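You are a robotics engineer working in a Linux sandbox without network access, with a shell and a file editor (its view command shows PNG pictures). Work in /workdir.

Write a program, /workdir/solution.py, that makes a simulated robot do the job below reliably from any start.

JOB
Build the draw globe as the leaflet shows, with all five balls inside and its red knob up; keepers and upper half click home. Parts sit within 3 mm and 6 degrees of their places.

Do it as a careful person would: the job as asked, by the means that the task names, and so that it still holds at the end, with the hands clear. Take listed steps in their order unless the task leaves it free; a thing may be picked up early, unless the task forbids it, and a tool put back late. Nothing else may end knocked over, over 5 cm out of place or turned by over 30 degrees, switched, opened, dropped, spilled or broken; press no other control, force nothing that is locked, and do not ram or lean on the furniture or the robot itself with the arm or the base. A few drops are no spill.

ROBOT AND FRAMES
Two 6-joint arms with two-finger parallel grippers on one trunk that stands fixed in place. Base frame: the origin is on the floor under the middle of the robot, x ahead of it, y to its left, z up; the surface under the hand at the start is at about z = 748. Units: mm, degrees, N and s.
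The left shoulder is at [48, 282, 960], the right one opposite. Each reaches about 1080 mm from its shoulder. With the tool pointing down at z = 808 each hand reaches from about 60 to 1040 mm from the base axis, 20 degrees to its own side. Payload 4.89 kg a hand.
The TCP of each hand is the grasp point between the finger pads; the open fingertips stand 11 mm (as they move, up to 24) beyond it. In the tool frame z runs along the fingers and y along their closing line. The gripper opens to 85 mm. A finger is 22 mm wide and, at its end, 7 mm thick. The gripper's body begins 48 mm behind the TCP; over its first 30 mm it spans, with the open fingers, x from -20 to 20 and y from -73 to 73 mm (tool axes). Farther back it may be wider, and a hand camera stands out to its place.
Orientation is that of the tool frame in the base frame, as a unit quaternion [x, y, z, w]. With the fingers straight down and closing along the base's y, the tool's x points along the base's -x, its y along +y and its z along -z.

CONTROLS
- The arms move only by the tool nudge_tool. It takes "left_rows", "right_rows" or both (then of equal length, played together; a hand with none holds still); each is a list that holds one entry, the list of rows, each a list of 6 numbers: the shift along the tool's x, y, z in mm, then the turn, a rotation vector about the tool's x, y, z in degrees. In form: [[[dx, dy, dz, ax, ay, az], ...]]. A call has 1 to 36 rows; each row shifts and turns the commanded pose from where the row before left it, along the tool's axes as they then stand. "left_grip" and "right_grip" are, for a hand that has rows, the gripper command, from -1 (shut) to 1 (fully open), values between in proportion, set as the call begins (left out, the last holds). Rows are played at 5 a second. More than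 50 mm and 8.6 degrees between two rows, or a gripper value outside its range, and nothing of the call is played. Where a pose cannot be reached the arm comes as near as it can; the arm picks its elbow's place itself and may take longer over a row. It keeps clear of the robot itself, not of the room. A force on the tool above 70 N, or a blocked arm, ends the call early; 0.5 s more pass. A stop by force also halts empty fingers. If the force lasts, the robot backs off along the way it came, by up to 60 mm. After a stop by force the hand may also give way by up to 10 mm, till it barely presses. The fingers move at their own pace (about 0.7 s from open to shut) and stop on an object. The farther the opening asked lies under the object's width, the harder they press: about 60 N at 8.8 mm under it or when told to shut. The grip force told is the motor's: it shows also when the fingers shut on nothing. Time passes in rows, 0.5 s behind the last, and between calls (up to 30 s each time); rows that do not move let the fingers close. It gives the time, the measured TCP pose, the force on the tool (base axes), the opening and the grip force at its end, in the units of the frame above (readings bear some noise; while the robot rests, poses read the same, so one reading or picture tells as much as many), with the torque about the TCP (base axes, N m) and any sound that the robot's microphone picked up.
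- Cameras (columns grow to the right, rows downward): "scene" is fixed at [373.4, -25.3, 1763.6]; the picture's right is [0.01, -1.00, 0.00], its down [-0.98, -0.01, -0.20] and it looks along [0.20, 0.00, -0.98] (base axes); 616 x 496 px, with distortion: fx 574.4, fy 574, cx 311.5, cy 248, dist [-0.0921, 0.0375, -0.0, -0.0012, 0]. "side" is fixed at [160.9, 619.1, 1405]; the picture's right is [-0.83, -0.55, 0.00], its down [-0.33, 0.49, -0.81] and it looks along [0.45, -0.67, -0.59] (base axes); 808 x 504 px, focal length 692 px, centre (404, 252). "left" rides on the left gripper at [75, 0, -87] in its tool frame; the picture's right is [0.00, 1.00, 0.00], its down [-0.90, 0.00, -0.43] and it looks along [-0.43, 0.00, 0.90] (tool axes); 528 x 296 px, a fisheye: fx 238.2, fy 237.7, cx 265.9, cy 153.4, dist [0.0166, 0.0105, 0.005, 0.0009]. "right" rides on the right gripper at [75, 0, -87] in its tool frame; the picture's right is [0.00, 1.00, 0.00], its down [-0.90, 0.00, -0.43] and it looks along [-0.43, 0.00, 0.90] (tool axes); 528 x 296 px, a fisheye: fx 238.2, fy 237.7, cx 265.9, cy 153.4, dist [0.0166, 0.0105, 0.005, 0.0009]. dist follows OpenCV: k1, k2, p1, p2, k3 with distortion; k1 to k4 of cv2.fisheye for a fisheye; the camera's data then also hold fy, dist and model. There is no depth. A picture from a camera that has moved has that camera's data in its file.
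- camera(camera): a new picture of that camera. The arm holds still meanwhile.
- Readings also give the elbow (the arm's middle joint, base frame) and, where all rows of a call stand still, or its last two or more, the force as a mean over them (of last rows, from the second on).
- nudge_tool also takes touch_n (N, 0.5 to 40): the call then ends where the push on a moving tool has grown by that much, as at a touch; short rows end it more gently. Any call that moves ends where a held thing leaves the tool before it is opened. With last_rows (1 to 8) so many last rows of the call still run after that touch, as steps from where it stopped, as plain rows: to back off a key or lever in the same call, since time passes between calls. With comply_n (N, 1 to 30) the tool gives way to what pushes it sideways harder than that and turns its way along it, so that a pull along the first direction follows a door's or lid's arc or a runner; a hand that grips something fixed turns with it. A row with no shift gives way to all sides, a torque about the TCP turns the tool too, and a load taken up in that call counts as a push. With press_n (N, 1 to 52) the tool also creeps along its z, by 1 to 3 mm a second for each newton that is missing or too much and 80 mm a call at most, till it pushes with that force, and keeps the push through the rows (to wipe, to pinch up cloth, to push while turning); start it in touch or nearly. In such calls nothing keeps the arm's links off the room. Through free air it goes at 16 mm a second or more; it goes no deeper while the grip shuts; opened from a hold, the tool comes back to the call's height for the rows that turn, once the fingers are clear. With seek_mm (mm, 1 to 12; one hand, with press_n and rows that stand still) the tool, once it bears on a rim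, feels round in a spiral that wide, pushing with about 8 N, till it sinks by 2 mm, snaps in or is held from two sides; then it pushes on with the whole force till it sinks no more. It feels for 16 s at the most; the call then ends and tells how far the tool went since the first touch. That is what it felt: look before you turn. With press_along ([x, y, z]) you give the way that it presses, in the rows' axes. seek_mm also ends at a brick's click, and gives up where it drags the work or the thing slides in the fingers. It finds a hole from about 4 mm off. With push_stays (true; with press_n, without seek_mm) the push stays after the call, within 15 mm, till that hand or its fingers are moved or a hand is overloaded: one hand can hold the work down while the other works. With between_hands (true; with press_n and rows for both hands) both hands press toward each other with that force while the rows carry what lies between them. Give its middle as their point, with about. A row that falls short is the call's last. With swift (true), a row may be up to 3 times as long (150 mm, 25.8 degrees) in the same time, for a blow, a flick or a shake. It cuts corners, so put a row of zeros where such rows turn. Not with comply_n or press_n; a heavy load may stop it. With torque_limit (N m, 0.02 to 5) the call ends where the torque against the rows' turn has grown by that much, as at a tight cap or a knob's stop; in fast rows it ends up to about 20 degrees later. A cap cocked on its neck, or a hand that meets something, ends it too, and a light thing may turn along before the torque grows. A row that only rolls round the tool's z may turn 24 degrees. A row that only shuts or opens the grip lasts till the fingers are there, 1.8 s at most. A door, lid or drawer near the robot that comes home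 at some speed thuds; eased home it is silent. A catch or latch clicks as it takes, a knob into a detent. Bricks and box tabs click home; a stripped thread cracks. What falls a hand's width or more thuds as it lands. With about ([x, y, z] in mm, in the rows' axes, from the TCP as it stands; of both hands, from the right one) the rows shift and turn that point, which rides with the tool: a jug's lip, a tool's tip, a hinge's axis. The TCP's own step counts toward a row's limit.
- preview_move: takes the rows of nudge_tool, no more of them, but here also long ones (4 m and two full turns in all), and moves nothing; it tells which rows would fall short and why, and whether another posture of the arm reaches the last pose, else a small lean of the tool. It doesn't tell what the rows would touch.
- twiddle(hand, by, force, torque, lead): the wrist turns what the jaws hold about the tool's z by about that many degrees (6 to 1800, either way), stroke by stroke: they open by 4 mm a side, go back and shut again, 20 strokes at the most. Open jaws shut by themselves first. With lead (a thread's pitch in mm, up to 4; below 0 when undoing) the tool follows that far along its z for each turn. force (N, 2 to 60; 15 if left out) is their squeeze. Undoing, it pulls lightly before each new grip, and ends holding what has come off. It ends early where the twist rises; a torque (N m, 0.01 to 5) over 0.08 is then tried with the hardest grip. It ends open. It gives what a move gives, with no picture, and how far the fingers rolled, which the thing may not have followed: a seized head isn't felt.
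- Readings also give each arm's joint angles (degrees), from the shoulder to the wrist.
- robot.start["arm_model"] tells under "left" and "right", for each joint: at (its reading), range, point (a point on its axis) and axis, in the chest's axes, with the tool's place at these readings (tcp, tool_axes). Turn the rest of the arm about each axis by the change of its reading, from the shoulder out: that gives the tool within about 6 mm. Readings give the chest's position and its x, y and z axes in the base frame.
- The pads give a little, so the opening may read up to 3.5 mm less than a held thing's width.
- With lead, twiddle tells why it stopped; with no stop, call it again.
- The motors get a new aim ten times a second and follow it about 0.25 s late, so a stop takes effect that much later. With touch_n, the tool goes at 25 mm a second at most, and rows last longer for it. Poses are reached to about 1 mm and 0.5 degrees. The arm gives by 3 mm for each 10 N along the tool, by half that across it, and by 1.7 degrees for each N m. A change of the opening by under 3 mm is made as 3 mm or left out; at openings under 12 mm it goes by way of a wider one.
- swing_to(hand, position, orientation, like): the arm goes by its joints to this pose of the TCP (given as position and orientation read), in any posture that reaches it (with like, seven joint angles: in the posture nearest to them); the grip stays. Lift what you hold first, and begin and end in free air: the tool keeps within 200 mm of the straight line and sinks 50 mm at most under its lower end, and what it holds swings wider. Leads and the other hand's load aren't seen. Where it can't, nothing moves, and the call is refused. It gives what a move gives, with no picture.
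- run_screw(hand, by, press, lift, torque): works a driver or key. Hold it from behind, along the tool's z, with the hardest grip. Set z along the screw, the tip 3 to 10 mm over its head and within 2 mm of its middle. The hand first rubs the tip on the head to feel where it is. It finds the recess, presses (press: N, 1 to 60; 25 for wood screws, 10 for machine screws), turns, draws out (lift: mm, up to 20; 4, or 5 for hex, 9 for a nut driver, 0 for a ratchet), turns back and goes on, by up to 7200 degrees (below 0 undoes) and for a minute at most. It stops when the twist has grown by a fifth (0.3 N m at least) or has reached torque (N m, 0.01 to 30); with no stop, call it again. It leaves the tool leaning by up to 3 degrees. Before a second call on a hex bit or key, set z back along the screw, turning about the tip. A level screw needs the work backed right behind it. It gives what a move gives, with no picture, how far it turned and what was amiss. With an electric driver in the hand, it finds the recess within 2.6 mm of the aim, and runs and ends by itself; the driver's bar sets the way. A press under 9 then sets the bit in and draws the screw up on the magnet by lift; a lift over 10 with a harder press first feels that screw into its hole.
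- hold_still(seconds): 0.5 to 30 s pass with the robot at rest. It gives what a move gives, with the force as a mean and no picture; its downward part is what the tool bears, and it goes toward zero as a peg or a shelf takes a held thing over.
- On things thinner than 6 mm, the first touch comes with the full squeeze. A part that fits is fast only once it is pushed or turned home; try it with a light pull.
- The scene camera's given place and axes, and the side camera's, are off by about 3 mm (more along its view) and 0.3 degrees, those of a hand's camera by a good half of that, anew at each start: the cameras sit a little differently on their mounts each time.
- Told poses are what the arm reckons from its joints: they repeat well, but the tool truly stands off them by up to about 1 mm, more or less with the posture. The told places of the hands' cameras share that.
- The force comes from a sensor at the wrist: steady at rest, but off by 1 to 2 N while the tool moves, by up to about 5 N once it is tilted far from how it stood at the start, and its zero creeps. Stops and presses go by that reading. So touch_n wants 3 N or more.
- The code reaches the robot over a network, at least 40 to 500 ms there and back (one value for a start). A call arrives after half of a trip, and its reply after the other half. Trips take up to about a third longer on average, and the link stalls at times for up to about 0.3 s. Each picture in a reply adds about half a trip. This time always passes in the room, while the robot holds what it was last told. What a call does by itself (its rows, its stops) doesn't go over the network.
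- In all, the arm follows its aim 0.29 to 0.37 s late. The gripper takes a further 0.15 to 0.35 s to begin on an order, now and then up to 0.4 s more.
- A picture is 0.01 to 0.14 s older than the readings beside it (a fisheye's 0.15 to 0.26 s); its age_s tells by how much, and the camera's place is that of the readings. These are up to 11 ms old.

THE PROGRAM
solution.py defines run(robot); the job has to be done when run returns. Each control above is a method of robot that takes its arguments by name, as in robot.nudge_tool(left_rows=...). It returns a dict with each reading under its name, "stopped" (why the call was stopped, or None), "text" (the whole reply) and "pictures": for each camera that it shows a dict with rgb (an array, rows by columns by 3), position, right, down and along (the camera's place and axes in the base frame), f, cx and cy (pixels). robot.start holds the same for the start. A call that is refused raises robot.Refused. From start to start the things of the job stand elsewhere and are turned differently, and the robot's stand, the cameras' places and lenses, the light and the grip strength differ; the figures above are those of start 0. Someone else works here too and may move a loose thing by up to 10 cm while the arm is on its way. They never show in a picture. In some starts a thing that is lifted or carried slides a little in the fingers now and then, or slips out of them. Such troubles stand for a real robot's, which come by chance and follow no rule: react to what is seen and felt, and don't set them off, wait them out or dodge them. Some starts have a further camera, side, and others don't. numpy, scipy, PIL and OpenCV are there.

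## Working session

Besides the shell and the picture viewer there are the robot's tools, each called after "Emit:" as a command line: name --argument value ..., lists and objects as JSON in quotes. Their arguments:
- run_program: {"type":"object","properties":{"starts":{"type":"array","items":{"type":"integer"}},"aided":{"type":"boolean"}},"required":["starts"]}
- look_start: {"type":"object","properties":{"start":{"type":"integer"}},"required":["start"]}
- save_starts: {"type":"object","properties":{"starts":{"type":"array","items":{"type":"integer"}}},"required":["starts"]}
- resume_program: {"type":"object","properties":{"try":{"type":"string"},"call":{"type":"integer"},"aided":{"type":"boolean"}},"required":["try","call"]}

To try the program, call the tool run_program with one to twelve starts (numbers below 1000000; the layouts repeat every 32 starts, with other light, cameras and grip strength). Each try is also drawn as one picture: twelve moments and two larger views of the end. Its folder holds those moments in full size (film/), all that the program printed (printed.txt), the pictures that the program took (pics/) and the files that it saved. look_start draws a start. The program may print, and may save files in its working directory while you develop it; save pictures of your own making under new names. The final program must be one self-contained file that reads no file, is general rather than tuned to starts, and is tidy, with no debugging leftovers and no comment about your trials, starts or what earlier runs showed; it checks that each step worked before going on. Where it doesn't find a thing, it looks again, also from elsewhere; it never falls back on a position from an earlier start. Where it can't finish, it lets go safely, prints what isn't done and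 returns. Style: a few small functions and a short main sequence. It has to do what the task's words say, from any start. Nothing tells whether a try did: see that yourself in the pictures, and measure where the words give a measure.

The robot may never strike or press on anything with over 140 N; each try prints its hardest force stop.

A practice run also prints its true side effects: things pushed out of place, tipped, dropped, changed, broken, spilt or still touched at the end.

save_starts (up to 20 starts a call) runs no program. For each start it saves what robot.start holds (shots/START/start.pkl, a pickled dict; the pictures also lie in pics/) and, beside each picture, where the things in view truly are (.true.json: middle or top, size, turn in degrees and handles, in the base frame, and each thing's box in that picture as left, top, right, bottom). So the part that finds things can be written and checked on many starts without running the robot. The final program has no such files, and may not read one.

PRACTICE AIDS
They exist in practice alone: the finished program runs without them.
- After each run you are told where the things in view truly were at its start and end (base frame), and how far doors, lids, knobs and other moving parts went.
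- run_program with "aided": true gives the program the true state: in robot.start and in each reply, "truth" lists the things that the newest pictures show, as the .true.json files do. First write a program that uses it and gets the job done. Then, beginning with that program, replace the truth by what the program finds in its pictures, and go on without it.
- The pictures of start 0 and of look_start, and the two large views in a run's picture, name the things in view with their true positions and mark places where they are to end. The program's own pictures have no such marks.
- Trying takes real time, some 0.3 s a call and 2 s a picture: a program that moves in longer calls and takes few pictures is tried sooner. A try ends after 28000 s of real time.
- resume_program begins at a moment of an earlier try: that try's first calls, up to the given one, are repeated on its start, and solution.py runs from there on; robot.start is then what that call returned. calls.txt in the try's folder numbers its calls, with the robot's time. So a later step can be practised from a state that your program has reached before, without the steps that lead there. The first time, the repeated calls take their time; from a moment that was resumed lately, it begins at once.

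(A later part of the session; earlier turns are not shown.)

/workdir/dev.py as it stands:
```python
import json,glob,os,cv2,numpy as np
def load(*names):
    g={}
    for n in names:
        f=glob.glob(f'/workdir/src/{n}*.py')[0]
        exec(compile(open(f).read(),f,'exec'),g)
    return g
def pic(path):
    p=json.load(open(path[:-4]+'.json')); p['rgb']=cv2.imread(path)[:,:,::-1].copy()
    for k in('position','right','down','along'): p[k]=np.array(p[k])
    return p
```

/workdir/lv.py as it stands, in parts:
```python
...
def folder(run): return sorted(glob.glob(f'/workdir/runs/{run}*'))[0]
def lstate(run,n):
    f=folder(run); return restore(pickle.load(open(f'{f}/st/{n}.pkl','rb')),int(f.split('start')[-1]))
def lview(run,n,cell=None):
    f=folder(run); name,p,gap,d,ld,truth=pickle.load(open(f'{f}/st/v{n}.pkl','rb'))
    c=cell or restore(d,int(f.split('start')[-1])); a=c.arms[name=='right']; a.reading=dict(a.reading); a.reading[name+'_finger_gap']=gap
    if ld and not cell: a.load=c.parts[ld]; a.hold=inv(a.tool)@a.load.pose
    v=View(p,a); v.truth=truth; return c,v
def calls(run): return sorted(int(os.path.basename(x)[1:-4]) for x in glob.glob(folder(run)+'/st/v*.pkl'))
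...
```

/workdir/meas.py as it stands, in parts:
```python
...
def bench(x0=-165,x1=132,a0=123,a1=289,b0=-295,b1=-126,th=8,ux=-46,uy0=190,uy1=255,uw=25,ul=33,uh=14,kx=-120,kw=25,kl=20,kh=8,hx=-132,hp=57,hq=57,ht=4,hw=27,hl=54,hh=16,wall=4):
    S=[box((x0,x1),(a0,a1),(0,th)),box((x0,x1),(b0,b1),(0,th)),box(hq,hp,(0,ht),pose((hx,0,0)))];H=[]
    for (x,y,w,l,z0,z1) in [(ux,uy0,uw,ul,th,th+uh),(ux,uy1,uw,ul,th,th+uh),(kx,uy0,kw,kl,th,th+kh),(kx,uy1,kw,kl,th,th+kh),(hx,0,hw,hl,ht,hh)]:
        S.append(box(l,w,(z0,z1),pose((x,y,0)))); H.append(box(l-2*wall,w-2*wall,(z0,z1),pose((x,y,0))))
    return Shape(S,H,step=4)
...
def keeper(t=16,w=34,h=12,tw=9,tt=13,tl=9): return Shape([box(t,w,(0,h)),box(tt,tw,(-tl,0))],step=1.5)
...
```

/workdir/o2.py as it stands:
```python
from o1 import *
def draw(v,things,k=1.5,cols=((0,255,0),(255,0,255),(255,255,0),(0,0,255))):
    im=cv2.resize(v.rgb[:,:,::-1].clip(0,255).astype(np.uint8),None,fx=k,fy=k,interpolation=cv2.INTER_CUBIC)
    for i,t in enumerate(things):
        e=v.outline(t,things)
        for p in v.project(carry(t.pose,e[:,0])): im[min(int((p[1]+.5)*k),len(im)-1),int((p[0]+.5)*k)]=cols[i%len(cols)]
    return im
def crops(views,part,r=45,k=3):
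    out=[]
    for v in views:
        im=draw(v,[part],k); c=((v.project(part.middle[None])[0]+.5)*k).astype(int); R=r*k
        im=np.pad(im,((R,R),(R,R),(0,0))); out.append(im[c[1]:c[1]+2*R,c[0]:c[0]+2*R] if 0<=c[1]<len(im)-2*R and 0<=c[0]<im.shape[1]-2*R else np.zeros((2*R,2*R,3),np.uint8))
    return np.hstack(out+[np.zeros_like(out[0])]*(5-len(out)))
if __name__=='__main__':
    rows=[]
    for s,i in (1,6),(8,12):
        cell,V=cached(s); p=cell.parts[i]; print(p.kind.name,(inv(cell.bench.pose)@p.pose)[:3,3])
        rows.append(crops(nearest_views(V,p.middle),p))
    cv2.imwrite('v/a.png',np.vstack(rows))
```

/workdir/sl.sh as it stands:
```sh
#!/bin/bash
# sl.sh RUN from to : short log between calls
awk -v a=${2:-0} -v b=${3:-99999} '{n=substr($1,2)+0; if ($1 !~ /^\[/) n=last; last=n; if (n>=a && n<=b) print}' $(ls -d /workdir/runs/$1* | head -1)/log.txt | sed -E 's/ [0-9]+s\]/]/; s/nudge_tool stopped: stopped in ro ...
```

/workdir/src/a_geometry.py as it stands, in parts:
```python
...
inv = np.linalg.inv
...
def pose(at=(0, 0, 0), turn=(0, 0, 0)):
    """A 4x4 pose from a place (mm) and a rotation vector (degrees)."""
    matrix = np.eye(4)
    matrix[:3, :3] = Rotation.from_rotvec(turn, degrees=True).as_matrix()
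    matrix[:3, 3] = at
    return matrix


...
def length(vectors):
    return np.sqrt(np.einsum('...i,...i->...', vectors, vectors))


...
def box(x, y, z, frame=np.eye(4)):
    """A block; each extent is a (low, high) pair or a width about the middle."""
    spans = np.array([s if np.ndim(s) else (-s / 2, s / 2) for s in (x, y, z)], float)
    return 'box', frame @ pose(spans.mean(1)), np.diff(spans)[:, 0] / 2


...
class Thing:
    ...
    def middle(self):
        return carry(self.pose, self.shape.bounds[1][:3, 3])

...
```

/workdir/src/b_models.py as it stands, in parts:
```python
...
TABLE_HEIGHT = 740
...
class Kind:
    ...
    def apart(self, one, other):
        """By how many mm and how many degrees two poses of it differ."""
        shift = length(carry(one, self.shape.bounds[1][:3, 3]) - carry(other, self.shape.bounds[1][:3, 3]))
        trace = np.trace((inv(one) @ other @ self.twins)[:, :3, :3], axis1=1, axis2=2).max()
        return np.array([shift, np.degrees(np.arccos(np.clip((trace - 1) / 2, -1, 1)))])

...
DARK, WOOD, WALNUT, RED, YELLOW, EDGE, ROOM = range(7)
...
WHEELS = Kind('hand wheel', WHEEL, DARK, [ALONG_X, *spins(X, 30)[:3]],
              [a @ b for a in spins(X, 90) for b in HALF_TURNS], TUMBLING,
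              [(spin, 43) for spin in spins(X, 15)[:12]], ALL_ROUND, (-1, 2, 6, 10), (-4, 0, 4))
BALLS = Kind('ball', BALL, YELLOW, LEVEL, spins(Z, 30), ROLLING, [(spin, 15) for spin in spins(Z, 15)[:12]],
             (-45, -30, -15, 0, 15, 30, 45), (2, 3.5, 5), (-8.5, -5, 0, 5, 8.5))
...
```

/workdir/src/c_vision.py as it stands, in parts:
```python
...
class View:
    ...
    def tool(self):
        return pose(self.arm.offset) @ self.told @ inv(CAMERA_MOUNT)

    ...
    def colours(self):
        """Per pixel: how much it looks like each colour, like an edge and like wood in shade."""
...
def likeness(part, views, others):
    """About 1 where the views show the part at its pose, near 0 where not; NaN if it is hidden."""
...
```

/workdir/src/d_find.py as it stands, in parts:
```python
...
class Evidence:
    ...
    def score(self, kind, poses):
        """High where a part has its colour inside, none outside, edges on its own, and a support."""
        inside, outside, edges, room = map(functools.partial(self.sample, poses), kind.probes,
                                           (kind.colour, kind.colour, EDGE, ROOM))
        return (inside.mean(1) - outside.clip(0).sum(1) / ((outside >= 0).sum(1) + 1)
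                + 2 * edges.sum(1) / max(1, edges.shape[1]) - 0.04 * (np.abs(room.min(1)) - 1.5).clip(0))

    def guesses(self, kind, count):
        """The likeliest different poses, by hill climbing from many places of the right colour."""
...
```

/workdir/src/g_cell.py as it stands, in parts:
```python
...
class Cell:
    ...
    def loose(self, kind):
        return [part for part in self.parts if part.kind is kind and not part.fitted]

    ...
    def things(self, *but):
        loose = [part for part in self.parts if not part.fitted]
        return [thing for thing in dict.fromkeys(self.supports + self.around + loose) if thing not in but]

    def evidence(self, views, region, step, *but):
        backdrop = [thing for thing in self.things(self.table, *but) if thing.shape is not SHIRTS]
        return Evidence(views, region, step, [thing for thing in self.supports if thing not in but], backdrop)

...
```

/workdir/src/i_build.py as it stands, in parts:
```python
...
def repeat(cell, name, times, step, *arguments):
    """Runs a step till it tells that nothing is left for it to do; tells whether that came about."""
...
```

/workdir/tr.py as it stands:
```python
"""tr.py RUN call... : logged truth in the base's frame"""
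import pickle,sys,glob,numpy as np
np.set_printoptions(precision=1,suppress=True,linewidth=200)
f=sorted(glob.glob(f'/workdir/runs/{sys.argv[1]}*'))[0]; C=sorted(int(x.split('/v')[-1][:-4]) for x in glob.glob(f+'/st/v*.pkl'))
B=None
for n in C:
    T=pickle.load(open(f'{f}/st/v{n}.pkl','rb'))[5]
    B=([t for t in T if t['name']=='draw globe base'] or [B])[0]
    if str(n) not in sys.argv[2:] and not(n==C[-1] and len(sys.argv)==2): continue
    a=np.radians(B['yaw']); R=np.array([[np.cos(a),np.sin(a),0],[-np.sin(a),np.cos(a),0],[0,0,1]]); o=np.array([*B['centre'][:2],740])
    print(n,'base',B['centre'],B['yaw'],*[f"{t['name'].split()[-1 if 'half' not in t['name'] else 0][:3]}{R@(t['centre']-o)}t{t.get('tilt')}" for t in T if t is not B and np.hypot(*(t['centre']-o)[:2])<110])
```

```bash
cd /workdir && python tr.py 021_start34 206 222 224 240 650 952; W=150 ./sl.sh 021_start34 140 206 | grep -v 'like inspect'; python lv.py 021_start34 202:266,200,70 206:266,200,70 222:266,153,110 224:266,153,110 262 264 266 618; ls; cat shots/0/pics/000_scene.true.json | head -30
```

```text
206 base [690.0, -20.0, 752.0] -90.0 upr[-73.   0.  65.]t0 upr[73. -0. 65.]t0 low[ 1. -0. 85.]t0 bal[-81. -72.   7.]t75 kee[-69.   1. 183.]t2 kee[ 73.  -0. 127.]t0
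222 base [691.0, -20.0, 752.0] -90.0 upr[-72.   0.  65.]t0 upr[73. -0. 65.]t0 low[ 1. -0. 85.]t0 bal[-81. -73.   7.]t75 kee[-69.   0. 127.]t0 kee[ 73.  -0. 127.]t0
224 base [691.0, -20.0, 752.0] -90.0 upr[-72.   0.  65.]t0 upr[73. -0. 65.]t0 low[ 1. -0. 85.]t0 bal[-81. -73.   7.]t75 kee[-69.   0. 127.]t0 kee[ 73.  -0. 127.]t0
240 base [691.0, -20.0, 752.0] -90.0 upr[-73.   0.  65.]t0 upr[73. -0. 65.]t0 low[ 0.  0. 85.]t0 bal[-81. -73.   7.]t75 kee[-72.   0. 127.]t0 kee[ 73.  -0. 127.]t0
650 base [691.0, -20.0, 752.0] -90.0 upr[-73.   0.  65.]t0 upr[73. -0. 65.]t0 low[-2.  0. 85.]t0 bal[-81. -73.   7.]t75 whe[ 90.  -0. 110.]t90 kee[-73.   0. 127.]t0 kee[ 73.  -0. 127.]t0
952 base [691.0, -20.0, 752.0] -90.0 upr[-73.   0.  65.]t0 upr[73. -0. 65.]t0 low[-2.  1. 85.]t1 bal[12.  1. 73.]t99 bal[-14.   7.  73.]t132 bal[ 1. 11. 73.]t52 bal[  3. -11.  73.]t81 bal[-11.  -8.  73.]t82 whe[ 91.  -0. 110.]t91 kee[-73.   1. 127.]t0 kee[ 73.  -0. 127.]t0 upp[ -2.   0. 148.]t1
[141] like relocate keeper 1.03 err[0.4 -1.1 0.0] tilt 90/90 yaw 134/11.0
[141] cheaper 19.5 3.2
[141] pick right cost 3.2 tilt 0/0 w 34.0 at [-114.2 -94.4 8.0] up [-1.0 -0.0 0.0]
[144] there True keeper edge 0.63 err[0.4 -1.1 0.0] tilt 90/90 yaw 157/11.0
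[149] held gap 33.9
[152] touch
[152] short 0.1 F [-0.4 0.6 0.0]
[156] == keeper (real 585s cpu 99s)
[162] like relocate keeper 1.19 err[0.8 -0.0 0.0] tilt 90/90 yaw 165/-90.0
[162] pick right cost 5.8 tilt 45/45 w 34.0 at [-149.2 -330.0 8.0] up [-1.0 0.0 0.0]
[165] there True keeper edge 0.62 err[0.7 -0.0 0.0] tilt 90/90 yaw 118/-90.0
[170] held gap 33.9
[172] sighted 0.63 [-0.0 0.2 -0.2] err[0.4 -0.3 -0.8] tilt 1/1 yaw 90/-90.0
[174] touch
[174] short 1.7 F [-0.3 0.4 3.9]
[175] press 15 moved [-0.1 -0.6 -0.4] clicked False
[176] press 25 moved [0.3 -0.5 -0.5] clicked False
[181] touch
[182] | heard: snap
[182] press 30 moved [0.8 0.7 -1.8] clicked True
[188] like check_globe base 1.38 err[1.0 -0.7 0.0] tilt 0/0 yaw -90/-90.0
[188] globe low[0.8 0.1] upr[0.5 0.1] upr[-0.7 -0.1] kee[-0.6 0.6] base moved [0.2 0.5 0.1]
[188] == keeper (real 640s cpu 104s)
[195] like relocate keeper 1.03 err[-0.5 1.0 0.0] tilt 90/90 yaw -129/-76.0
[195] pick left cost 7.4 tilt 45/45 w 34.0 at [116.1 13.9 8.0] up [-1.0 0.0 -0.0]
[198] there True keeper edge 0.61 err[-0.6 1.1 0.0] tilt 90/90 yaw 159/-76.0
[203] held gap 33.9
[206] sighted 0.58 [-0.2 -0.1 -0.0] err[0.9 2.7 0.1] tilt 0/2 yaw -90/90.0
__pycache__
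build.sh
common.py
crop.py
dev.py
ed.py
exp
lv.py
meas.py
mock.py
mont.py
o1.py
o2.py
o3.py
o4.py
o5.py
o6.py
o7.py
o8.py
o9.py
p1.py
p2.py
p3.py
p4.py
p5.py
par.sh
pics
runs
shots
sl.sh
sm.sh
solution.py
src
src_bak5
start0
sv.py
t1.py
t10.py
t2.py
t3.py
t4.py
t5.py
t6.py
t7.py
t8.py
t9.py
tr.py
v
{"time_s": 0.0, "things": [{"name": "draw globe base", "centre": [664.0, 65.0, 752.0], "size": [190.0, 110.0, 24.0], "yaw": -180.0, "tilt": 0, "foot_top_z": [740.0, 764.0], "box": [233, 151, 296, 256]}, {"name": "forked upright", "centre": [617.0, 310.0, 807.0], "size": [14.0, 34.0, 118.0], "yaw": -48.0, "tilt": 1, "foot_top_z": [748.0, 866.0], "box": [99, 200, 137, 235]}, {"name": "forked upright", "centre": [539.0, -79.0, 799.0], "size": [14.0, 34.0, 118.0], "yaw": -79.0, "tilt": 0, "foot_top_z": [740.0, 857.0], "box": [339, 250, 355, 280]}, {"name": "lower globe half", "centre": [705.0, 238.0, 779.0], "size": [200.0, 108.0, 63.0], "yaw": -90.0, "tilt": 0, "foot_top_z": [748.0, 811.0], "box": [109, 141, 223, 202]}, {"name": "number ball", "centre": [488.0, -72.0, 747.0], "size": [15.0, 15.0, 15.0], "yaw": -140.0, "tilt": 0, "foot_top_z": [740.0, 755.0], "box": [337, 296, 345, 304]}, {"name": "number ball", "centre": [670.0, -113.0, 755.0], "size": [15.0, 15.0, 15.0], "yaw": -159.0, "tilt": 0, "foot_top_z": [748.0, 763.0], "box": [359, 196, 367, 204]}, {"name": "number ball", "centre": [550.0, -41.0, 747.0], "size": [15.0, 15.0, 15.0], "yaw": -144.0, "tilt": 0, "foot_top_z": [740.0, 755.0], "box": [319, 261, 328, 269]}, {"name": "number ball", "centre": [729.0, -286.0, 747.0], "size": [15.0, 15.0, 15.0], "yaw": -175.0, "tilt": 0, "foot_top_z": [740.0, 755.0], "box": [451, 168, 459, 176]}, {"name": "number ball", "centre": [586.0, -182.0, 755.0], "size": [15.0, 15.0, 15.0], "yaw":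 -18.0, "tilt": 0, "foot_top_z": [748.0, 763.0], "box": [397, 241, 406, 250]}, {"name": "hand wheel", "centre": [742.0, -49.0, 761.0], "size": [16.0, 43.0, 43.0], "yaw": -46.0, "tilt": 0, "foot_top_z": [740.0, 783.0], "box": [317, 150, 339, 173]}, {"name": "axle keeper", "centre": [483.0, 159.0, 756.0], "size": [16.0, 34.0, 21.0], "yaw": -108.0, "tilt": 90, "foot_top_z": [748.0, 764.0], "box": [201, 293, 221, 312]}, {"name": "axle keeper", "centre": [497.0, 99.0, 748.0], "size": [16.0, 34.0, 21.0], "yaw": -70.0, "tilt": 90, "foot_top_z": [740.0, 756.0], "box": [236, 284, 251, 305]}, {"name": "upper globe half", "centre": [710.0, -195.0, 785.0], "size": [108.0, 108.0, 75.0], "yaw": -90.0, "tilt": 0, "foot_top_z": [748.0, 823.0], "box": [378, 151, 437, 208]}, {"name": "batter funnel", "centre": [705.0, -415.0, 800.0], "size": [186.0, 107.0, 105.0], "yaw": -90.0, "tilt": 0, "foot_top_z": [748.0, 853.0], "box": [493, 165, 574, 203]}, {"name": "drip catcher", "centre": [580.0, -380.0, 761.0], "size": [52.0, 52.0, 26.0], "yaw": -90.0, "tilt": 0, "foot_top_z": [748.0, 774.0], "box": [495, 234, 529, 265]}, {"name": "thumb nut", "centre": [510.0, -380.0, 756.0], "size": [28.0, 28.0, 17.0], "yaw": -90.0, "tilt": 0, "foot_top_z": [748.0, 765.0], "box": [505, 280, 522, 296]}]}
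```

View /workdir/v/a.png

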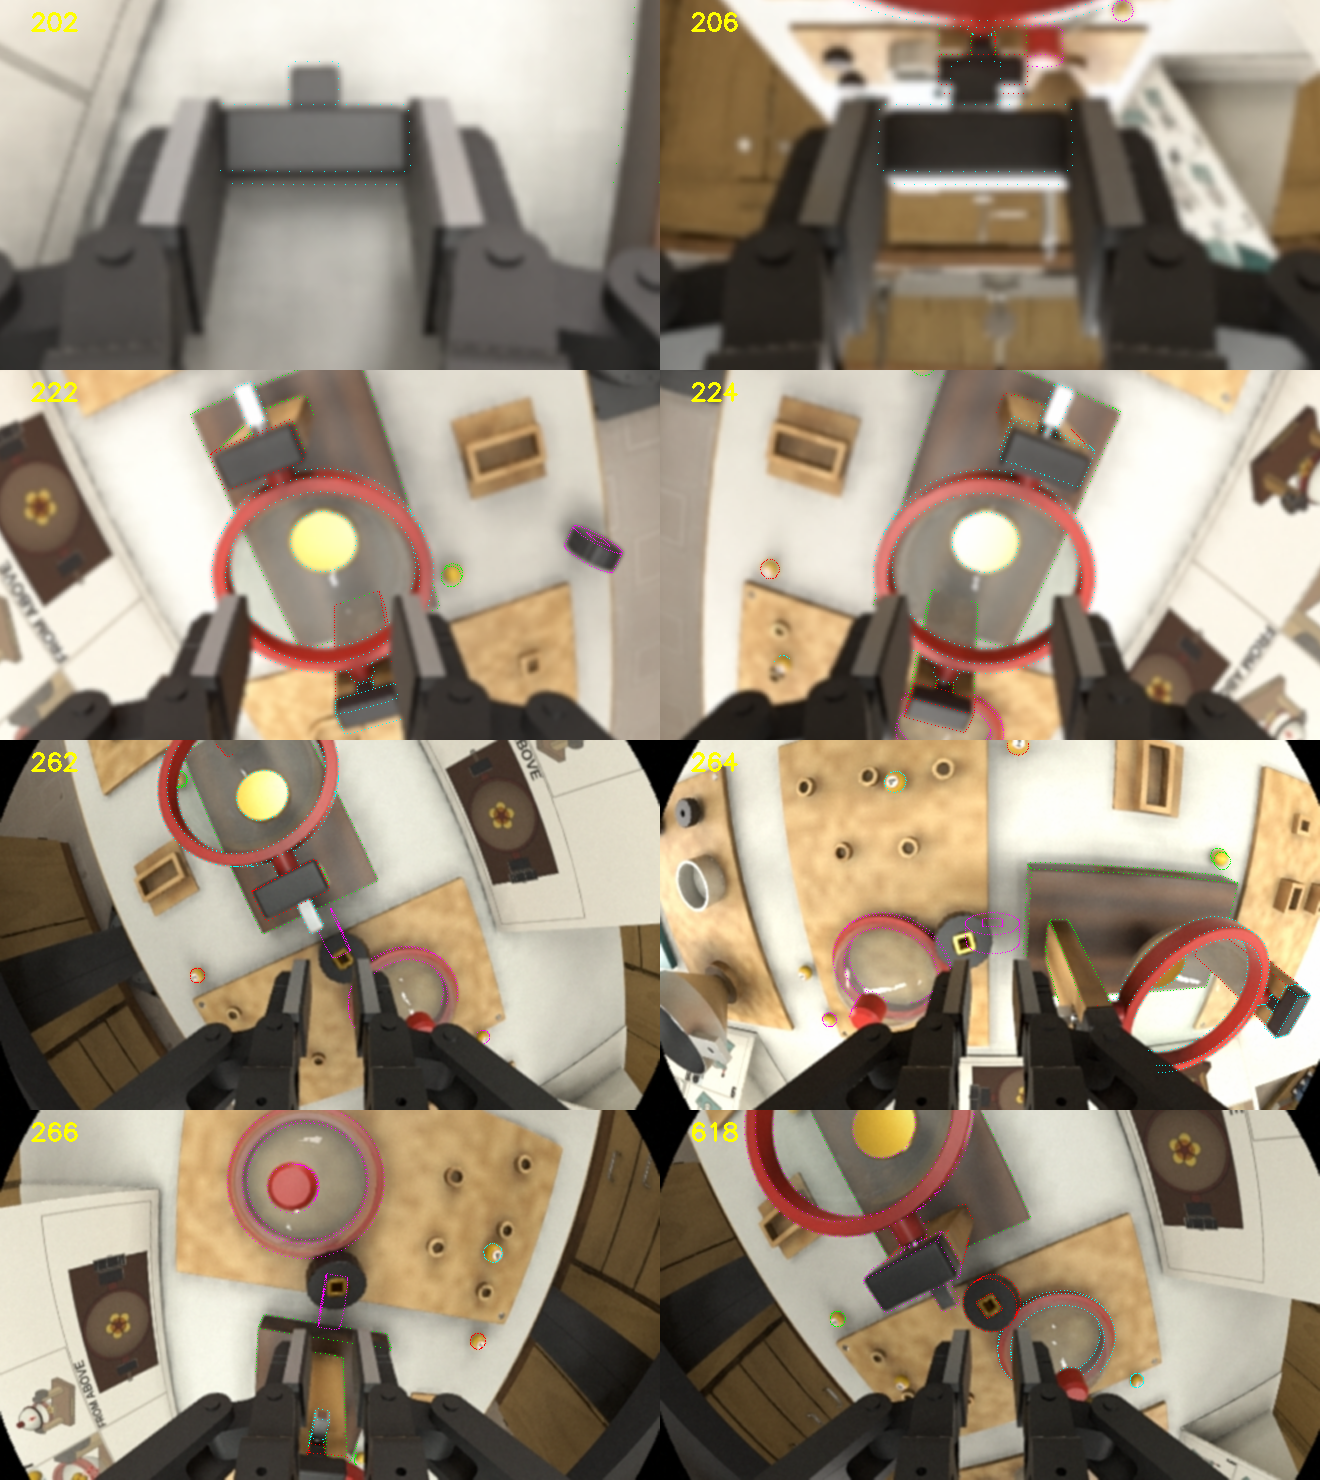

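```bash
cd /workdir && grep -n -B12 -A8 'press 52' runs/019_start7/log.txt | cut -c1-170 | sed -E 's/nudge_tool stopped: stopped in row.*/touch/' ; grep -c 'press 52' runs/0{18,19,20,21}*/log.txt | grep -v ':0'; echo; grep -h -B6 'press 15' runs/0{19,20,21}*/log.txt | grep sighted | sed -E 's/.*err//' | tr '\n' ' '
```

```text
96-[242 631s]   pick right cost 6.2 tilt 45/46 w 34.0 at [ 19.7 219.7  16.0] up [-1.0  0.0 -0.0]
97-[245 639s]     there True keeper edge 0.47 err[0.4 0.3 0.0] tilt 90/90 yaw -3/0.0
98-[250 647s]   held gap 34.0
99-[252 654s]     there True keeper edge 0.52 err[-0.2  3.2 -6.8] tilt 10/0 yaw 90/-90.0
100-[252 654s]     hold change [-1.8 -0.1  6.6  0.0  9.1  0.1]
101-[252 654s]     sighted 0.56 [ 0.3 -0.2 -0.1] err[-0.2  3.2 -6.8] tilt 10/0 yaw 90/-90.0
102-[254 660s]     short -2.5 F [ 4.8  5.3 -0.9]
103-[255 662s]     press 15 moved [ 0.3 -0.6 -4.6] clicked False
104-[256 664s]     press 25 moved [ 0.1 -0.4 -0.7] clicked False
105-[261 678s]     touch
106-[262 680s]     press 30 moved [ 0.6  0.8 -0.1] clicked False
107-[263 682s]     press 42 moved [-0.2 -0.2 -0.2] clicked False
108:[264 684s]     press 52 moved [0.2 0.2 0.0] clicked False
109-[270 697s]     like check_globe base 1.00 err[-0.4  0.4  0.0] tilt 0/0 yaw -90/-90.0
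110-[270 697s]     globe low[ 0.8 -0.1] upr[-0.6  0.1] upr[0.1 0.3] kee[0.7 0.9] kee[-0.4  0.8] base moved [0.0 1.2 0.1]
111-[270 697s]     like fit_one keeper 0.79 err[ 0.8  0.6 -1.0] tilt 2/0 yaw 91/-90.0
112-[270 697s] == hand wheel (real 833s cpu 165s)
113-[277 722s]     like relocate hand wheel 1.13 err[-0.1  1.1 -0.4] tilt 0/100 yaw -135/-135.0
114-[277 722s]   pick left cost 1.4 tilt 2/15 w 43 at [-142.8  103.9   21.6] up [-0.0  0.2  1.0]
115-[280 730s]     there True hand wheel edge 0.60 err[ 0.1  0.9 -0.4] tilt 10/100 yaw -135/-135.0
116-[285 737s]   held gap 43.6
runs/019_start7/log.txt:1
runs/021_start34/log.txt:1

[-1.9 -2.0  0.0] tilt 0/0 yaw -0/180.0 [-1.7 -1.4  0.3] tilt 1/1 yaw -0/180.0 [-2.5 -1.5 -7.8] tilt 3/1 yaw -93/87.0 [-3.0 -0.5 -0.2] tilt 0/1 yaw -92/88.0 [-1.1  0.5 -0.1] tilt 1/1 yaw -87/93.0 [-1.5  2.6 -0.9] tilt 6/1 yaw 94/-86.0 [-0.6  0.2 -0.1] tilt 1/1 yaw -89/92.0 [-0.1  1.0 -0.1] tilt 0/0 yaw 91/91.0 [-1.0 -2.5 -0.8] tilt 6/1 yaw -90/90.0 [-0.2  3.2 -6.8] tilt 10/0 yaw 90/-90.0 [ 0.4 -0.3  0.8] tilt 1/1 yaw -90/90.0 [ 0.8  1.7 -6.5] tilt 8/0 yaw 90/-90.0 [-0.3  1.7 -0.0] tilt 0/0 yaw -8/172.0 [-0.7  1.5  0.4] tilt 0/0 yaw -8/172.0 [-0.4 -1.6  2.2] tilt 0/2 yaw 93/-87.0 [-0.8 -0.5  0.5] tilt 0/0 yaw -88/92.0 [-0.0 -2.0  0.7] tilt 0/1 yaw 90/-90.0 [-0.5 -0.8  0.7] tilt 0/1 yaw -90/90.0 [-0.5  1.3  0.4] tilt 1/1 yaw 2/-178.0 [-0.9  1.1 -0.3] tilt 0/1 yaw 3/-177.0 [-0.7 -1.6 -0.3] tilt 1/1 yaw -92/89.0 [-1.6 -1.4  0.3] tilt 0/4 yaw -92/88.0 [ 0.1 -0.7  0.1] tilt 0/0 yaw -90/90.0 [-0.3 -0.7  0.4] tilt 0/1 yaw -90/90.0 [0.2 1.5 0.4] tilt 1/1 yaw -90/90.0 [-0.3  2.7  1.2] tilt 0/1 yaw 90/-90.0 [-0.7  1.5  0.1] tilt 1/1 yaw -90/90.0 [ 1.6 -1.0  0.1] tilt 1/0 yaw -90/90.0 [ 1.1 -0.4  0.5] tilt 1/1 yaw 90/90.0 [ 0.4 -0.3 -0.8] tilt 1/1 yaw 90/-90.0 [0.9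 2.7 0.1] tilt 0/2 yaw -90/90.0 [-1.1  0.2 -0.6] tilt 0/1 yaw -14/166.0 [-1.7  0.3  0.6] tilt 0/0 yaw -14/167.0 [ 0.3  1.3 -0.1] tilt 1/1 yaw 90/-90.0 [0.3 0.6 0.8] tilt 0/1 yaw -90/90.0 [-0.5 -0.1 -0.4] tilt 1/0 yaw 90/-90.0 [-0.4  0.3 -0.6] tilt 0/1 yaw 90/-90.0 [ 0.5 -1.1 -0.2] tilt 0/0 yaw -2/178.0 [ 0.8 -1.0 -0.1] tilt 1/1 yaw 178/178.0 [1.6 0.3 0.9] tilt 1/0 yaw -92/88.0 [ 1.6 -0.9 -0.9] tilt 1/1 yaw 89/-91.0 [-1.8 -0.4 -0.2] tilt 1/5 yaw -90/90.0 [ 0.2 -1.0 -0.4] tilt 1/1 yaw 90/-90.0 [-0.3  0.9 -0.3] tilt 0/1 yaw -91/90.0 [ 0.5  1.0 -0.3] tilt 1/1 yaw 90/-90.0 [0.1 0.8 0.2] tilt 1/4 yaw -90/90.0 [-0.2 -0.9 -0.6] tilt 1/0 yaw 91/-90.0 
```

```bash
cd /workdir && cat > q1.py <<'EOF'
from lv import *
import re
# keeper in-hand error along the axle for all logged keeper insertions
for f in sorted(glob.glob('runs/02[01]*')):
    run=os.path.basename(f); C=calls(run); L=open(f+'/log.txt').read()
    for m in re.finditer(r'\[(\d+) \d+s\]     there True keeper.*\n\[(\d+) \d+s\]   held gap.*\n\[(\d+) \d+s\]     sighted',L):
        a,b,c=int(m[1]),int(m[2])-1,int(m[3]); out=[]
        for n in a,b,c:
            name,p,gap,d,ld,truth=pickle.load(open(f'{f}/st/v{n}.pkl','rb'))
            if n==a: idx=pickle.load(open(f'{f}/st/v{c}.pkl','rb'))[4]
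            cell,v=lview(run,n); part=cell.parts[idx]
            T=[t for t in truth if t['name']=='axle keeper']
            if not T: out.append(None); continue
            t=min(T,key=lambda t:length(t['centre']-part.middle))
            out.append(np.r_[(part.middle-t['centre'])@part.pose[:3,:3],t['tilt']])
        print(run,a,*out, np.round(np.degrees(np.arccos(-v.tool[2,2]))))
EOF
python q1.py
```

```text
020_start35 149 [-0.   -1.85 -1.1  90.  ] [-0.   -1.47 -0.2  90.  ] [-0.52  1.68 -0.04  0.  ] 45.0
020_start35 175 [-0.    1.14  0.57 90.  ] [-0.    1.15  0.66 90.  ] [-0.91  1.37  0.39  0.  ] 30.0
020_start38 146 [ 0.    1.37  0.98 90.  ] [ 0.    0.31  0.71 90.  ] [-1.51  0.52  2.12  2.  ] 45.0
020_start38 201 [ 0.    0.63  0.16 90.  ] [ 0.    0.67  1.1  90.  ] [ 0.51 -0.83  0.49  0.  ] 45.0
020_start40 125 [-0.    1.32  1.35 90.  ] [-0.    2.09  0.58 90.  ] [-2.01  0.07  0.61  1.  ] 44.0
020_start40 173 [-0.   -1.17  1.26 90.  ] [-0.   -2.08  1.22 90.  ] [ 0.84 -0.51  0.66  1.  ] 46.0
020_start42 141 [-0.   -1.29 -0.36 90.  ] [-0.   -0.08  0.05 90.  ] [-0.48  1.32  0.29  1.  ] 45.0
020_start42 188 [ 0.   -0.8   0.52 90.  ] [ 0.   -0.93  0.61 90.  ] [-0.89  1.15 -0.31  1.  ] 30.0
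020_start43 124 [-0.   -0.48  1.93 90.  ] [-0.   -0.49  2.   90.  ] [ 1.72 -0.64 -0.3   1.  ] 46.0
020_start43 194 [-1.49 -1.38  0.25  0.  ] [-1.5  -2.09  0.4   0.  ] [ 1.43 -1.6   0.21  4.  ] nan
020_start44 144 [-0.   -0.41  0.77 90.  ] [-0.    1.11  1.1  90.  ] [0.75 0.07 0.03 0.  ] 46.0
020_start44 170 [-0.   -0.43 -0.98 90.  ] [-0.   -0.43 -0.76 90.  ] [ 0.75 -0.36  0.42  1.  ] 30.0
020_start45 145 [ 0.    0.77  0.77 90.  ] [ 0.    0.76  0.73 90.  ] [-1.42  0.18  0.4   1.  ] 46.0
020_start47 145 [-0.   -2.   -0.65 90.  ] [-0.   -1.75 -0.74 90.  ] [2.66 0.35 1.17 1.  ] 45.0
020_start47 191 [-0.    1.97 -0.58 90.  ] [-0.    2.05 -0.73 90.  ] [-1.49 -0.73  0.04  1.  ] 46.0
020_start56 125 [-0.   -1.07 -0.41 90.  ] [-0.   -1.   -0.49 90.  ] [1.07 1.62 0.12 0.  ] 45.0
020_start56 179 [-0.   -0.65  1.04 90.  ] [ 0.   -0.58  0.93 90.  ] [-0.41 -1.13  0.51  1.  ] 46.0
021_start34 165 [-0.   -0.76 -0.03 90.  ] [-0.   -0.7  -0.04 90.  ] [-0.23 -0.39 -0.79  1.  ] 45.0
021_start34 198 [-0.   -0.35 -0.57 90.  ] [-0.   -1.31 -0.76 90.  ] [-2.72  0.84  0.03  2.  ] 45.0
021_start36 126 [-0.   -0.38  1.75 90.  ] [-0.   -0.32  1.36 90.  ] [-1.1   0.   -0.69  1.  ] 45.0
021_start36 159 [ 0.   -0.48  0.88 90.  ] [-0.    0.39  2.05 90.  ] [-1.74 -0.17  0.57  0.  ] 30.0
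021_start45 160 [ 0.   -0.1  -0.75 90.  ] [ 0.   -0.06 -0.87 90.  ] [ 1.3  -0.28 -0.15  1.  ] 45.0
021_start45 207 [-0.    0.02  1.17 90.  ] [-0.    0.04  1.09 90.  ] [-0.52  0.29  0.83  1.  ] 46.0
021_start48 143 [-0.   -0.21  0.44 90.  ] [-0.   -0.36  0.35 90.  ] [-0.05  0.5  -0.43  0.  ] 60.0
021_start48 200 [-0.    0.27  0.2  90.  ] [-0.    0.28  0.24 90.  ] [ 0.27  0.39 -0.62  1.  ] 30.0
021_start50 157 [-0.    1.57 -0.16 90.  ] [-0.    0.58 -0.42 90.  ] [ 0.54 -1.12 -0.23  0.  ] 45.0
021_start50 204 [ 0.    1.58 -1.04 90.  ] [ 0.    0.95 -0.12 90.  ] [-0.81  0.97 -0.11  1.  ] 30.0
021_start51 222 [ 0.  -0.5 -1.3 90. ] [ 0.   -1.67 -0.74 90.  ] [-0.28  1.6   0.89  0.  ] 45.0
021_start51 278 [-0.   -0.34 -1.99 90.  ] [ 0.    0.75 -1.94 90.  ] [-0.8  -1.55 -0.91  1.  ] 31.0
021_start52 147 [-1.08 -1.21 -0.64 90.  ] [-0.63 -2.52 -0.62 90.  ] [ 0.47 -1.81 -0.23  5.  ] 46.0
021_start52 194 [-0.   -1.35 -0.63 90.  ] [-0.   -0.36  0.29 90.  ] [-0.95 -0.14 -0.45  1.  ] 45.0
021_start54 125 [-0.    1.58  1.04 90.  ] [-0.    2.    0.05 90.  ] [-0.85 -0.35 -0.28  1.  ] 45.0
021_start54 159 [-0.   -1.76  0.28 90.  ] [-0.   -0.92 -0.03 90.  ] [ 0.95 -0.44 -0.31  1.  ] 45.0
021_start55 124 [-0.    0.65 -0.4  90.  ] [-0.49  0.85 -0.42 90.  ] [-0.72  0.06  0.15  4.  ] 46.0
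021_start55 171 [-0.    0.24  0.87 90.  ] [-0.    0.21  0.91 90.  ] [-0.88  0.3  -0.73  0.  ] 44.0/workdir/q1.py:16: RuntimeWarning: invalid value encountered in arccos
  print(run,a,*out, np.round(np.degrees(np.arccos(-v.tool[2,2]))))
```

```bash
cd /workdir && cat o1.py | head -40; cat > q2.py <<'EOF'
from lv import *
run='021_start34'
cell=lstate(run,259); V=[lview(run,n,cell)[1] for n in (262,264,266)]
true=[p for p in lstate(run,622).parts if p.kind is WHEELS][0]
part=cell.loose(WHEELS)[0]; others=cell.things(part)
print('true like',likeness(true,V,others), true.middle, part.middle)
for reach, step in (part.kind.size + 130, 3), (part.kind.size + 15, 1 + part.kind.size / 40):
    region = box(2 * reach, 2 * reach, (-7.5, min(150, part.middle[2] - TABLE_HEIGHT + reach)), pose((*part.middle[:2], TABLE_HEIGHT)))
    ev=cell.evidence(V, region, step, part)
    print('true score',ev.score(WHEELS,true.pose[None]))
    k=WHEELS
    inside, outside, edges, room = map(functools.partial(ev.sample, true.pose[None]), k.probes,(k.colour, k.colour, EDGE, ROOM))
    print(inside.mean(), outside.clip(0).sum()/((outside>=0).sum()+1), 2*edges.mean(), room.min())
    for g in ev.guesses(WHEELS,9): print('  ',WHEELS.apart(g,true.pose).round(0), ev.score(WHEELS,g[None]).round(2), g[:3,3].round())
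cv2.imwrite('v/a.png',np.vstack([np.hstack([v.rgb[:,:,::-1],np.repeat(v.colours[...,:1].astype(np.float32)*255,3,2)]) for v in V]))
EOF
python q2.py
```

```text
"""offline: saved survey sets -> bench, base, stock; caches the cell's poses in /tmp/cell{s}.pkl"""
from dev import *; from sv import *; import sys,time,types
g=load('a_','b_','c_','d_','e_','f_','g_','h_','i_'); globals().update(g)
np.set_printoptions(precision=2,suppress=True,linewidth=220)
NAME={'base':'draw globe base','upright':'forked upright','keeper':'axle keeper','hand wheel':'hand wheel','ball':'number ball','lower half':'lower globe half','upper half':'upper globe half'}
def terr(s,p,off):
    c=p.middle; T=[t for t in common.truth(s) if t['name']==NAME[p.kind.name]]
    t=min(T,key=lambda t:length(t['centre']-c)); tilt=np.degrees(np.arccos(p.pose[2,2].clip(-1,1)))
    if p.kind is WHEELS: tilt=np.degrees(np.arcsin(abs(p.pose[2,0].clip(-1,1))))
    return c-off-t['centre'],tilt-t['tilt'],t
def make(s):
    robot=types.SimpleNamespace(start=common.start(s)); cell=Cell(robot)
    A={a.name:a for a in cell.arms}
    return cell,[View(p,A[n]) for t,n,p,gap in log(s)]
def setup(s):
    cell,V=make(s); it=iter(V[:2]*3)
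    for a in cell.arms: a.shift=a.move=lambda *a,**k:True; a.look=lambda:next(it)
    t0=time.time(); find_bench(cell); t1=time.time()
    g['survey']=lambda cell:print('SURVEY AGAIN') or []
    find_base(cell,V); t2=time.time(); take_stock(cell,V); t3=time.time()
    off=cell.bench.pose[:3,3]-[*common.bench_truth(s)[:2],740]
    bt=[t for t in common.truth(s) if t['name']=='draw globe base'][0]
    print(s,f'{t1-t0:.0f} {t2-t1:.0f} {t3-t2:.0f}s off',off,'base yaw err',((turn_of(cell.base.pose)[2]-bt['yaw']+180)%360-180).round(1),'lead',round(plate_side(cell.base,V,cell.things()),2))
    out=[]
    for p in cell.parts:
        d,dt,t=terr(s,p,off); bad=length(d)>4 and p.kind in (BALLS,KEEPERS) or length(d[:2])>4 or abs(dt)>8 and p.kind is not BALLS
        out.append(f"{p.kind.name[:3]} {likeness(p,nearest_views(V,p.middle),cell.things())*100:.0f}"+(f" BAD{d.round(0)}{dt:.0f}" if bad else ''))
    print('    ',' | '.join(out))
    pickle.dump(dict(bench=cell.bench.pose,around=[t.pose for t in cell.around],parts=[(p.kind.name,p.pose) for p in cell.parts],arms=[(a.mount,a.offset) for a in cell.arms]),open(f'/tmp/cell{s}.pkl','wb'))
def cached(s):
    cell,V=make(s); d=pickle.load(open(f'/tmp/cell{s}.pkl','rb')); K={k.name:k for k in [*PLACES,BASES]}
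    cell.bench=Part(BENCHES,d['bench']); cell.bench.doubt=1; cell.table.pose=d['bench']
    cell.around=[Thing(sh,w,db) for sh,w,db in zip((SHIRTS,OTHER_KIT,LEAFLET),d['around'],(4,3,4))]
    cell.parts=[Part(K[n],w) for n,w in d['parts']]; cell.base=cell.parts[0]; cell.base.fitted=True; cell.base.doubt=1
    for a,(m,o) in zip(cell.arms,d['arms']): a.mount,a.offset=m,o
    return cell,V
if __name__=='__main__':
    for s in map(int,sys.argv[1:]) if sys.argv[1:] else SETS: setup(s)
true like 1.0775852365661003 [ 692.21 -165.38  761.62] [ 690.77 -142.39  750.  ]
true score [0.39]
0.65621597 0.32116583560375456 0.09928082 2.4999874
   [14. 85.] [0.6] [ 703. -163.  770.]
   [76. 77.] [0.62] [ 701. -123.  824.]
   [107.  75.] [0.59] [ 701. -121.  858.]
   [15. 86.] [0.55] [ 704. -163.  770.]
   [15. 82.] [0.54] [ 704. -159.  770.]
   [98. 75.] [0.54] [ 701. -123.  849.]
   [64. 91.] [0.52] [ 700. -123.  810.]
   [107.  76.] [0.52] [ 700. -122.  860.]
   [69. 83.] [0.48] [ 700. -123.  816.]
true score [0.55]
0.6440529 0.31114773220486114 0.21745858 0.6048522
   [15. 85.] [0.63] [ 704. -162.  771.]
   [18. 88.] [0.64] [ 703. -157.  772.]
   [17. 83.] [0.6] [ 705. -157.  770.][ WARN:0@7.153] global loadsave.cpp:1063 imwrite_ Unsupported depth image for selected encoder is fallbacked to CV_8U.
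```

View /workdir/v/a.png

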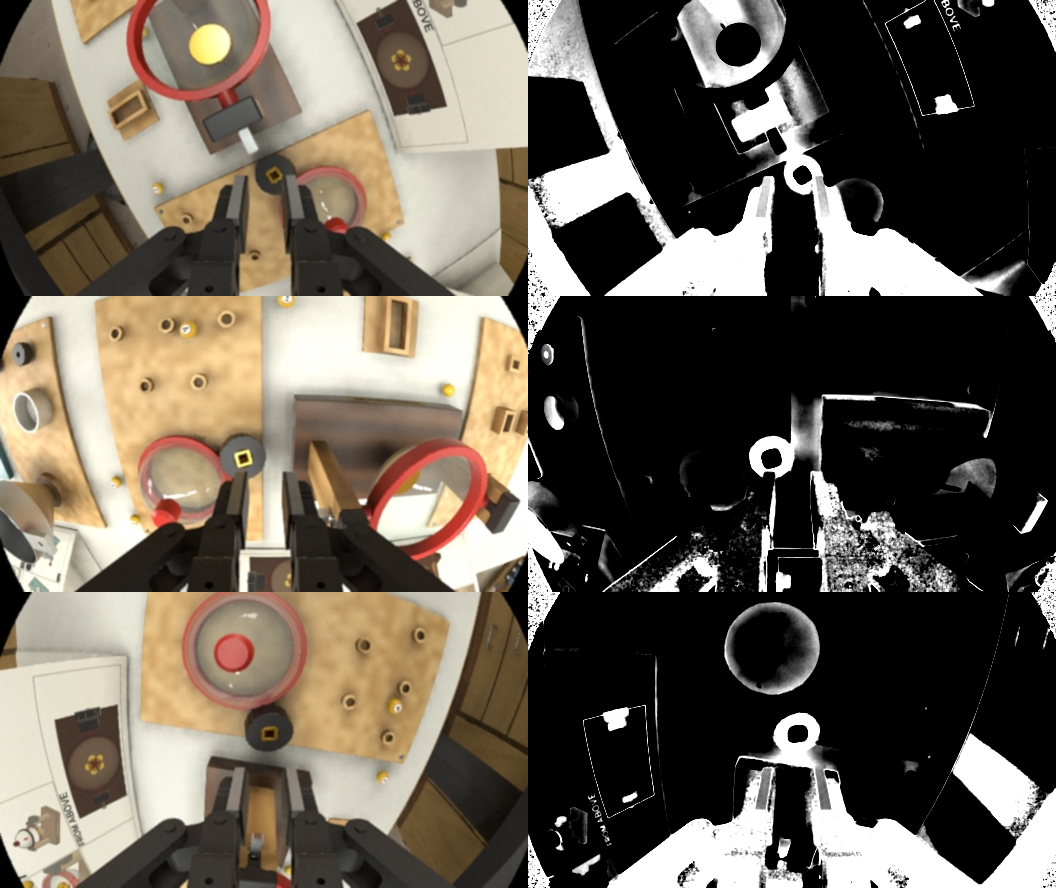

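```bash
cd /workdir && W=150 ./sl.sh 021_start36 290 460 | grep -v 'like inspect' | head -70; ls runs/021_start36/st | grep v | sed 's/v//; s/.pkl//' | sort -n | tail -45 | tr '\n' ' '
```

```text
[294] held gap 14.7
[296] sighted 0.52 [-0.9 -0.3 0.2] err[-1.6 0.5 1.1] tilt 0/1 yaw 90/42.0
[298] short -2.5 F [0.2 -0.1 0.8]
[300] == ball (real 814s cpu 110s)
[306] like relocate ball 0.81 err[-1.6 0.1 3.8] tilt 0/0 yaw 120/58.0
[306] pick right cost 0.1 tilt 0/0 w 15 at [-163.1 -94.5 10.8] up [0.0 -0.0 1.0]
[309] there True ball edge 0.47 err[-1.5 0.1 3.6] tilt 0/0 yaw -0/58.0
[314] held gap 14.7
[316] sighted 0.60 [-0.5 -0.2 -0.1] err[-2.0 0.2 3.1] tilt 1/0 yaw 0/58.0
[318] short -2.5 F [0.1 -0.2 0.3]
[320] == ball (real 843s cpu 113s)
[326] like relocate ball 0.77 err[-1.7 0.9 0.5] tilt 0/6 yaw -0/152.0
[326] roll (22, None)
[326] cheaper 22.0 22.0
[326] !! TROUBLE there is no room to grasp it in ['fetch', 'g', 'pick_up', 'reach_for']
[326] == ball (real 870s cpu 129s)
[332] like relocate ball 0.78 err[-1.6 0.6 0.5] tilt 0/6 yaw -0/152.0
[332] roll (22, None)
[332] cheaper 22.0 22.0
[332] !! TROUBLE there is no room to grasp it in ['fetch', 'g', 'pick_up', 'reach_for']
[332] == ball (real 904s cpu 142s)
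[338] like relocate ball 0.83 err[-1.7 1.1 0.5] tilt 0/6 yaw -0/152.0
[338] roll (22, None)
[338] cheaper 22.0 22.0
[338] !! TROUBLE there is no room to grasp it in ['fetch', 'g', 'pick_up', 'reach_for']
[338] == ball (real 934s cpu 156s)
[344] like relocate ball 0.82 err[-1.7 0.8 0.5] tilt 0/6 yaw -0/152.0
[344] roll (22, None)
[344] cheaper 22.0 22.0
[344] !! TROUBLE there is no room to grasp it in ['fetch', 'g', 'pick_up', 'reach_for']
[344] == ball (real 961s cpu 166s)
[350] like relocate ball 0.85 err[-1.6 0.8 0.5] tilt 0/6 yaw -0/152.0
[350] roll (22, None)
[350] cheaper 22.0 22.0
[350] !! TROUBLE there is no room to grasp it in ['fetch', 'g', 'pick_up', 'reach_for']
[350] == ball (real 987s cpu 177s)
[356] like relocate ball 0.82 err[-1.7 0.7 0.5] tilt 0/6 yaw -0/152.0
[356] roll (22, None)
[356] cheaper 22.0 22.0
[356] !! TROUBLE there is no room to grasp it in ['fetch', 'g', 'pick_up', 'reach_for']
[356] == ball (real 1019s cpu 191s)
[362] like relocate ball 0.83 err[-1.5 0.6 0.5] tilt 0/6 yaw -0/152.0
[362] roll (22, None)
[362] cheaper 22.0 22.0
[362] !! TROUBLE there is no room to grasp it in ['fetch', 'g', 'pick_up', 'reach_for']
[362] == ball (real 1053s cpu 207s)
[368] like relocate ball 0.78 err[-1.7 0.9 0.5] tilt 0/6 yaw -0/152.0
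[368] roll (22, None)
[368] cheaper 22.0 22.0
[368] !! TROUBLE there is no room to grasp it in ['fetch', 'g', 'pick_up', 'reach_for']
[368] == ball (real 1089s cpu 224s)
[374] like relocate ball 0.85 err[-1.5 0.6 0.5] tilt 0/6 yaw -0/152.0
[374] roll (22, None)
[374] cheaper 22.0 22.0
[374] !! TROUBLE there is no room to grasp it in ['fetch', 'g', 'pick_up', 'reach_for']
[374] == ball (real 1123s cpu 241s)
[380] like relocate ball 0.82 err[-1.6 0.7 0.5] tilt 0/6 yaw -0/152.0
[380] roll (22, None)
[380] cheaper 22.0 22.0
[380] !! TROUBLE there is no room to grasp it in ['fetch', 'g', 'pick_up', 'reach_for']
[381] END real 1171s cpu 258s rss 387
268 272 275 282 284 286 289 293 296 302 304 306 309 313 316 322 324 326 328 330 332 334 336 338 340 342 344 346 348 350 352 354 356 358 360 362 364 366 368 370 372 374 376 378 380 
```

```bash
cd /workdir && W=150 ./sl.sh 021_start36 0 41 | cut -c1-400; grep -E 'TROUBLE|stock' runs/021_start36/log.txt | head -3; python tr.py 021_start36 40; python - <<'EOF'
from lv import *
run='021_start36'; ims=[]
for n in 322,324,326:
    cell,v=lview(run,n); ims.append(draw(v,[cell.around[1],cell.around[2]]+cell.parts,1.25))
ims.append(cv2.resize(cv2.imread(sorted(glob.glob(folder(run)+'/film/*'))[-1]),(660,370)))
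cv2.imwrite('v/a.png',np.vstack([np.hstack(ims[:2]),np.hstack(ims[2:])]))
print(cell.bench.pose, [(inv(cell.bench.pose)@p.pose)[:3,3] for p in cell.loose(BALLS)], (inv(cell.bench.pose)@cell.around[2].pose)[:3,3])
print([ (t['name'],t['centre'],t['size'],t['yaw']) for t in v.truth if t['name'] in('batter funnel','number ball','drip catcher')])
T=pickle.load(open(folder(run)+'/st/v28.pkl','rb'))[5]; print([ (t['centre']) for t in T if t['name'] in('number ball',)])
EOF
```

```text
[40] calib [1.0 2.4 0.7 -0.1 -0.1 0.2 -0.3 1.7 1.0] [-0.1 -0.1 0.7 0.0 0.2 -0.1 -0.6 -0.4 0.0] err[-1.5 0.9 0.0] tilt 0/0 yaw -13/-13.0
[40] stock bas[33 0 0] upp[56 -219 8] low[65 209 64] upr[-130 331 0] upr[-21 223 8] han[-171 56 22] kee[-84 233 16] kee[-19 127 16] bal[-86 -181 16] b
[40] == upright (real 309s cpu 61s)
[40 66s]   stock bas[33  0  0] upp[  56 -219    8] low[ 65 209  64] upr[-130  331    0] upr[-21 223   8] han[-171   56   22] kee[-84 233  16] kee[-19 127  16] bal[ -86 -181   16] bal[ -23 -258   15] bal[  97 -313    7] bal[-163  -94    8] bal[-116   37    8]
[236 562s] !! TROUBLE it slipped out of the fingers in ['fit_one', 'insert', 'go', 'play']
[326 757s] !! TROUBLE there is no room to grasp it in ['fetch', 'g', 'pick_up', 'reach_for']
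40 base [723.0, 79.0, 752.0] -13.0
[[  1.     0.    -0.   688.84]
 [ -0.     1.     0.    80.05]
 [  0.    -0.     1.   740.  ]
 [  0.     0.     0.     1.  ]] [array([  77.36, -384.64,   15.5 ])] [-1.66 -1.83  0.  ]
[('number ball', [719.0, 94.0, 813.0], [15.0, 15.0, 15.0], -66.0), ('number ball', [766.0, -305.0, 755.0], [15.0, 15.0, 15.0], 152.0), ('number ball', [714.0, 70.0, 813.0], [15.0, 15.0, 15.0], -157.0), ('number ball', [707.0, 84.0, 813.0], [15.0, 15.0, 15.0], -82.0), ('number ball', [725.0, 80.0, 813.0], [15.0, 15.0, 15.0], 69.0), ('batter funnel', [755.0, -365.0, 800.0], [186.0, 107.0, 105.0], -90.0), ('drip catcher', [630.0, -330.0, 761.0], [52.0, 52.0, 26.0], -90.0)]
[[604.0, -101.0, 755.0], [787.0, -233.0, 747.0], [667.0, -178.0, 755.0], [574.0, 117.0, 747.0], [527.0, -14.0, 747.0]]
```

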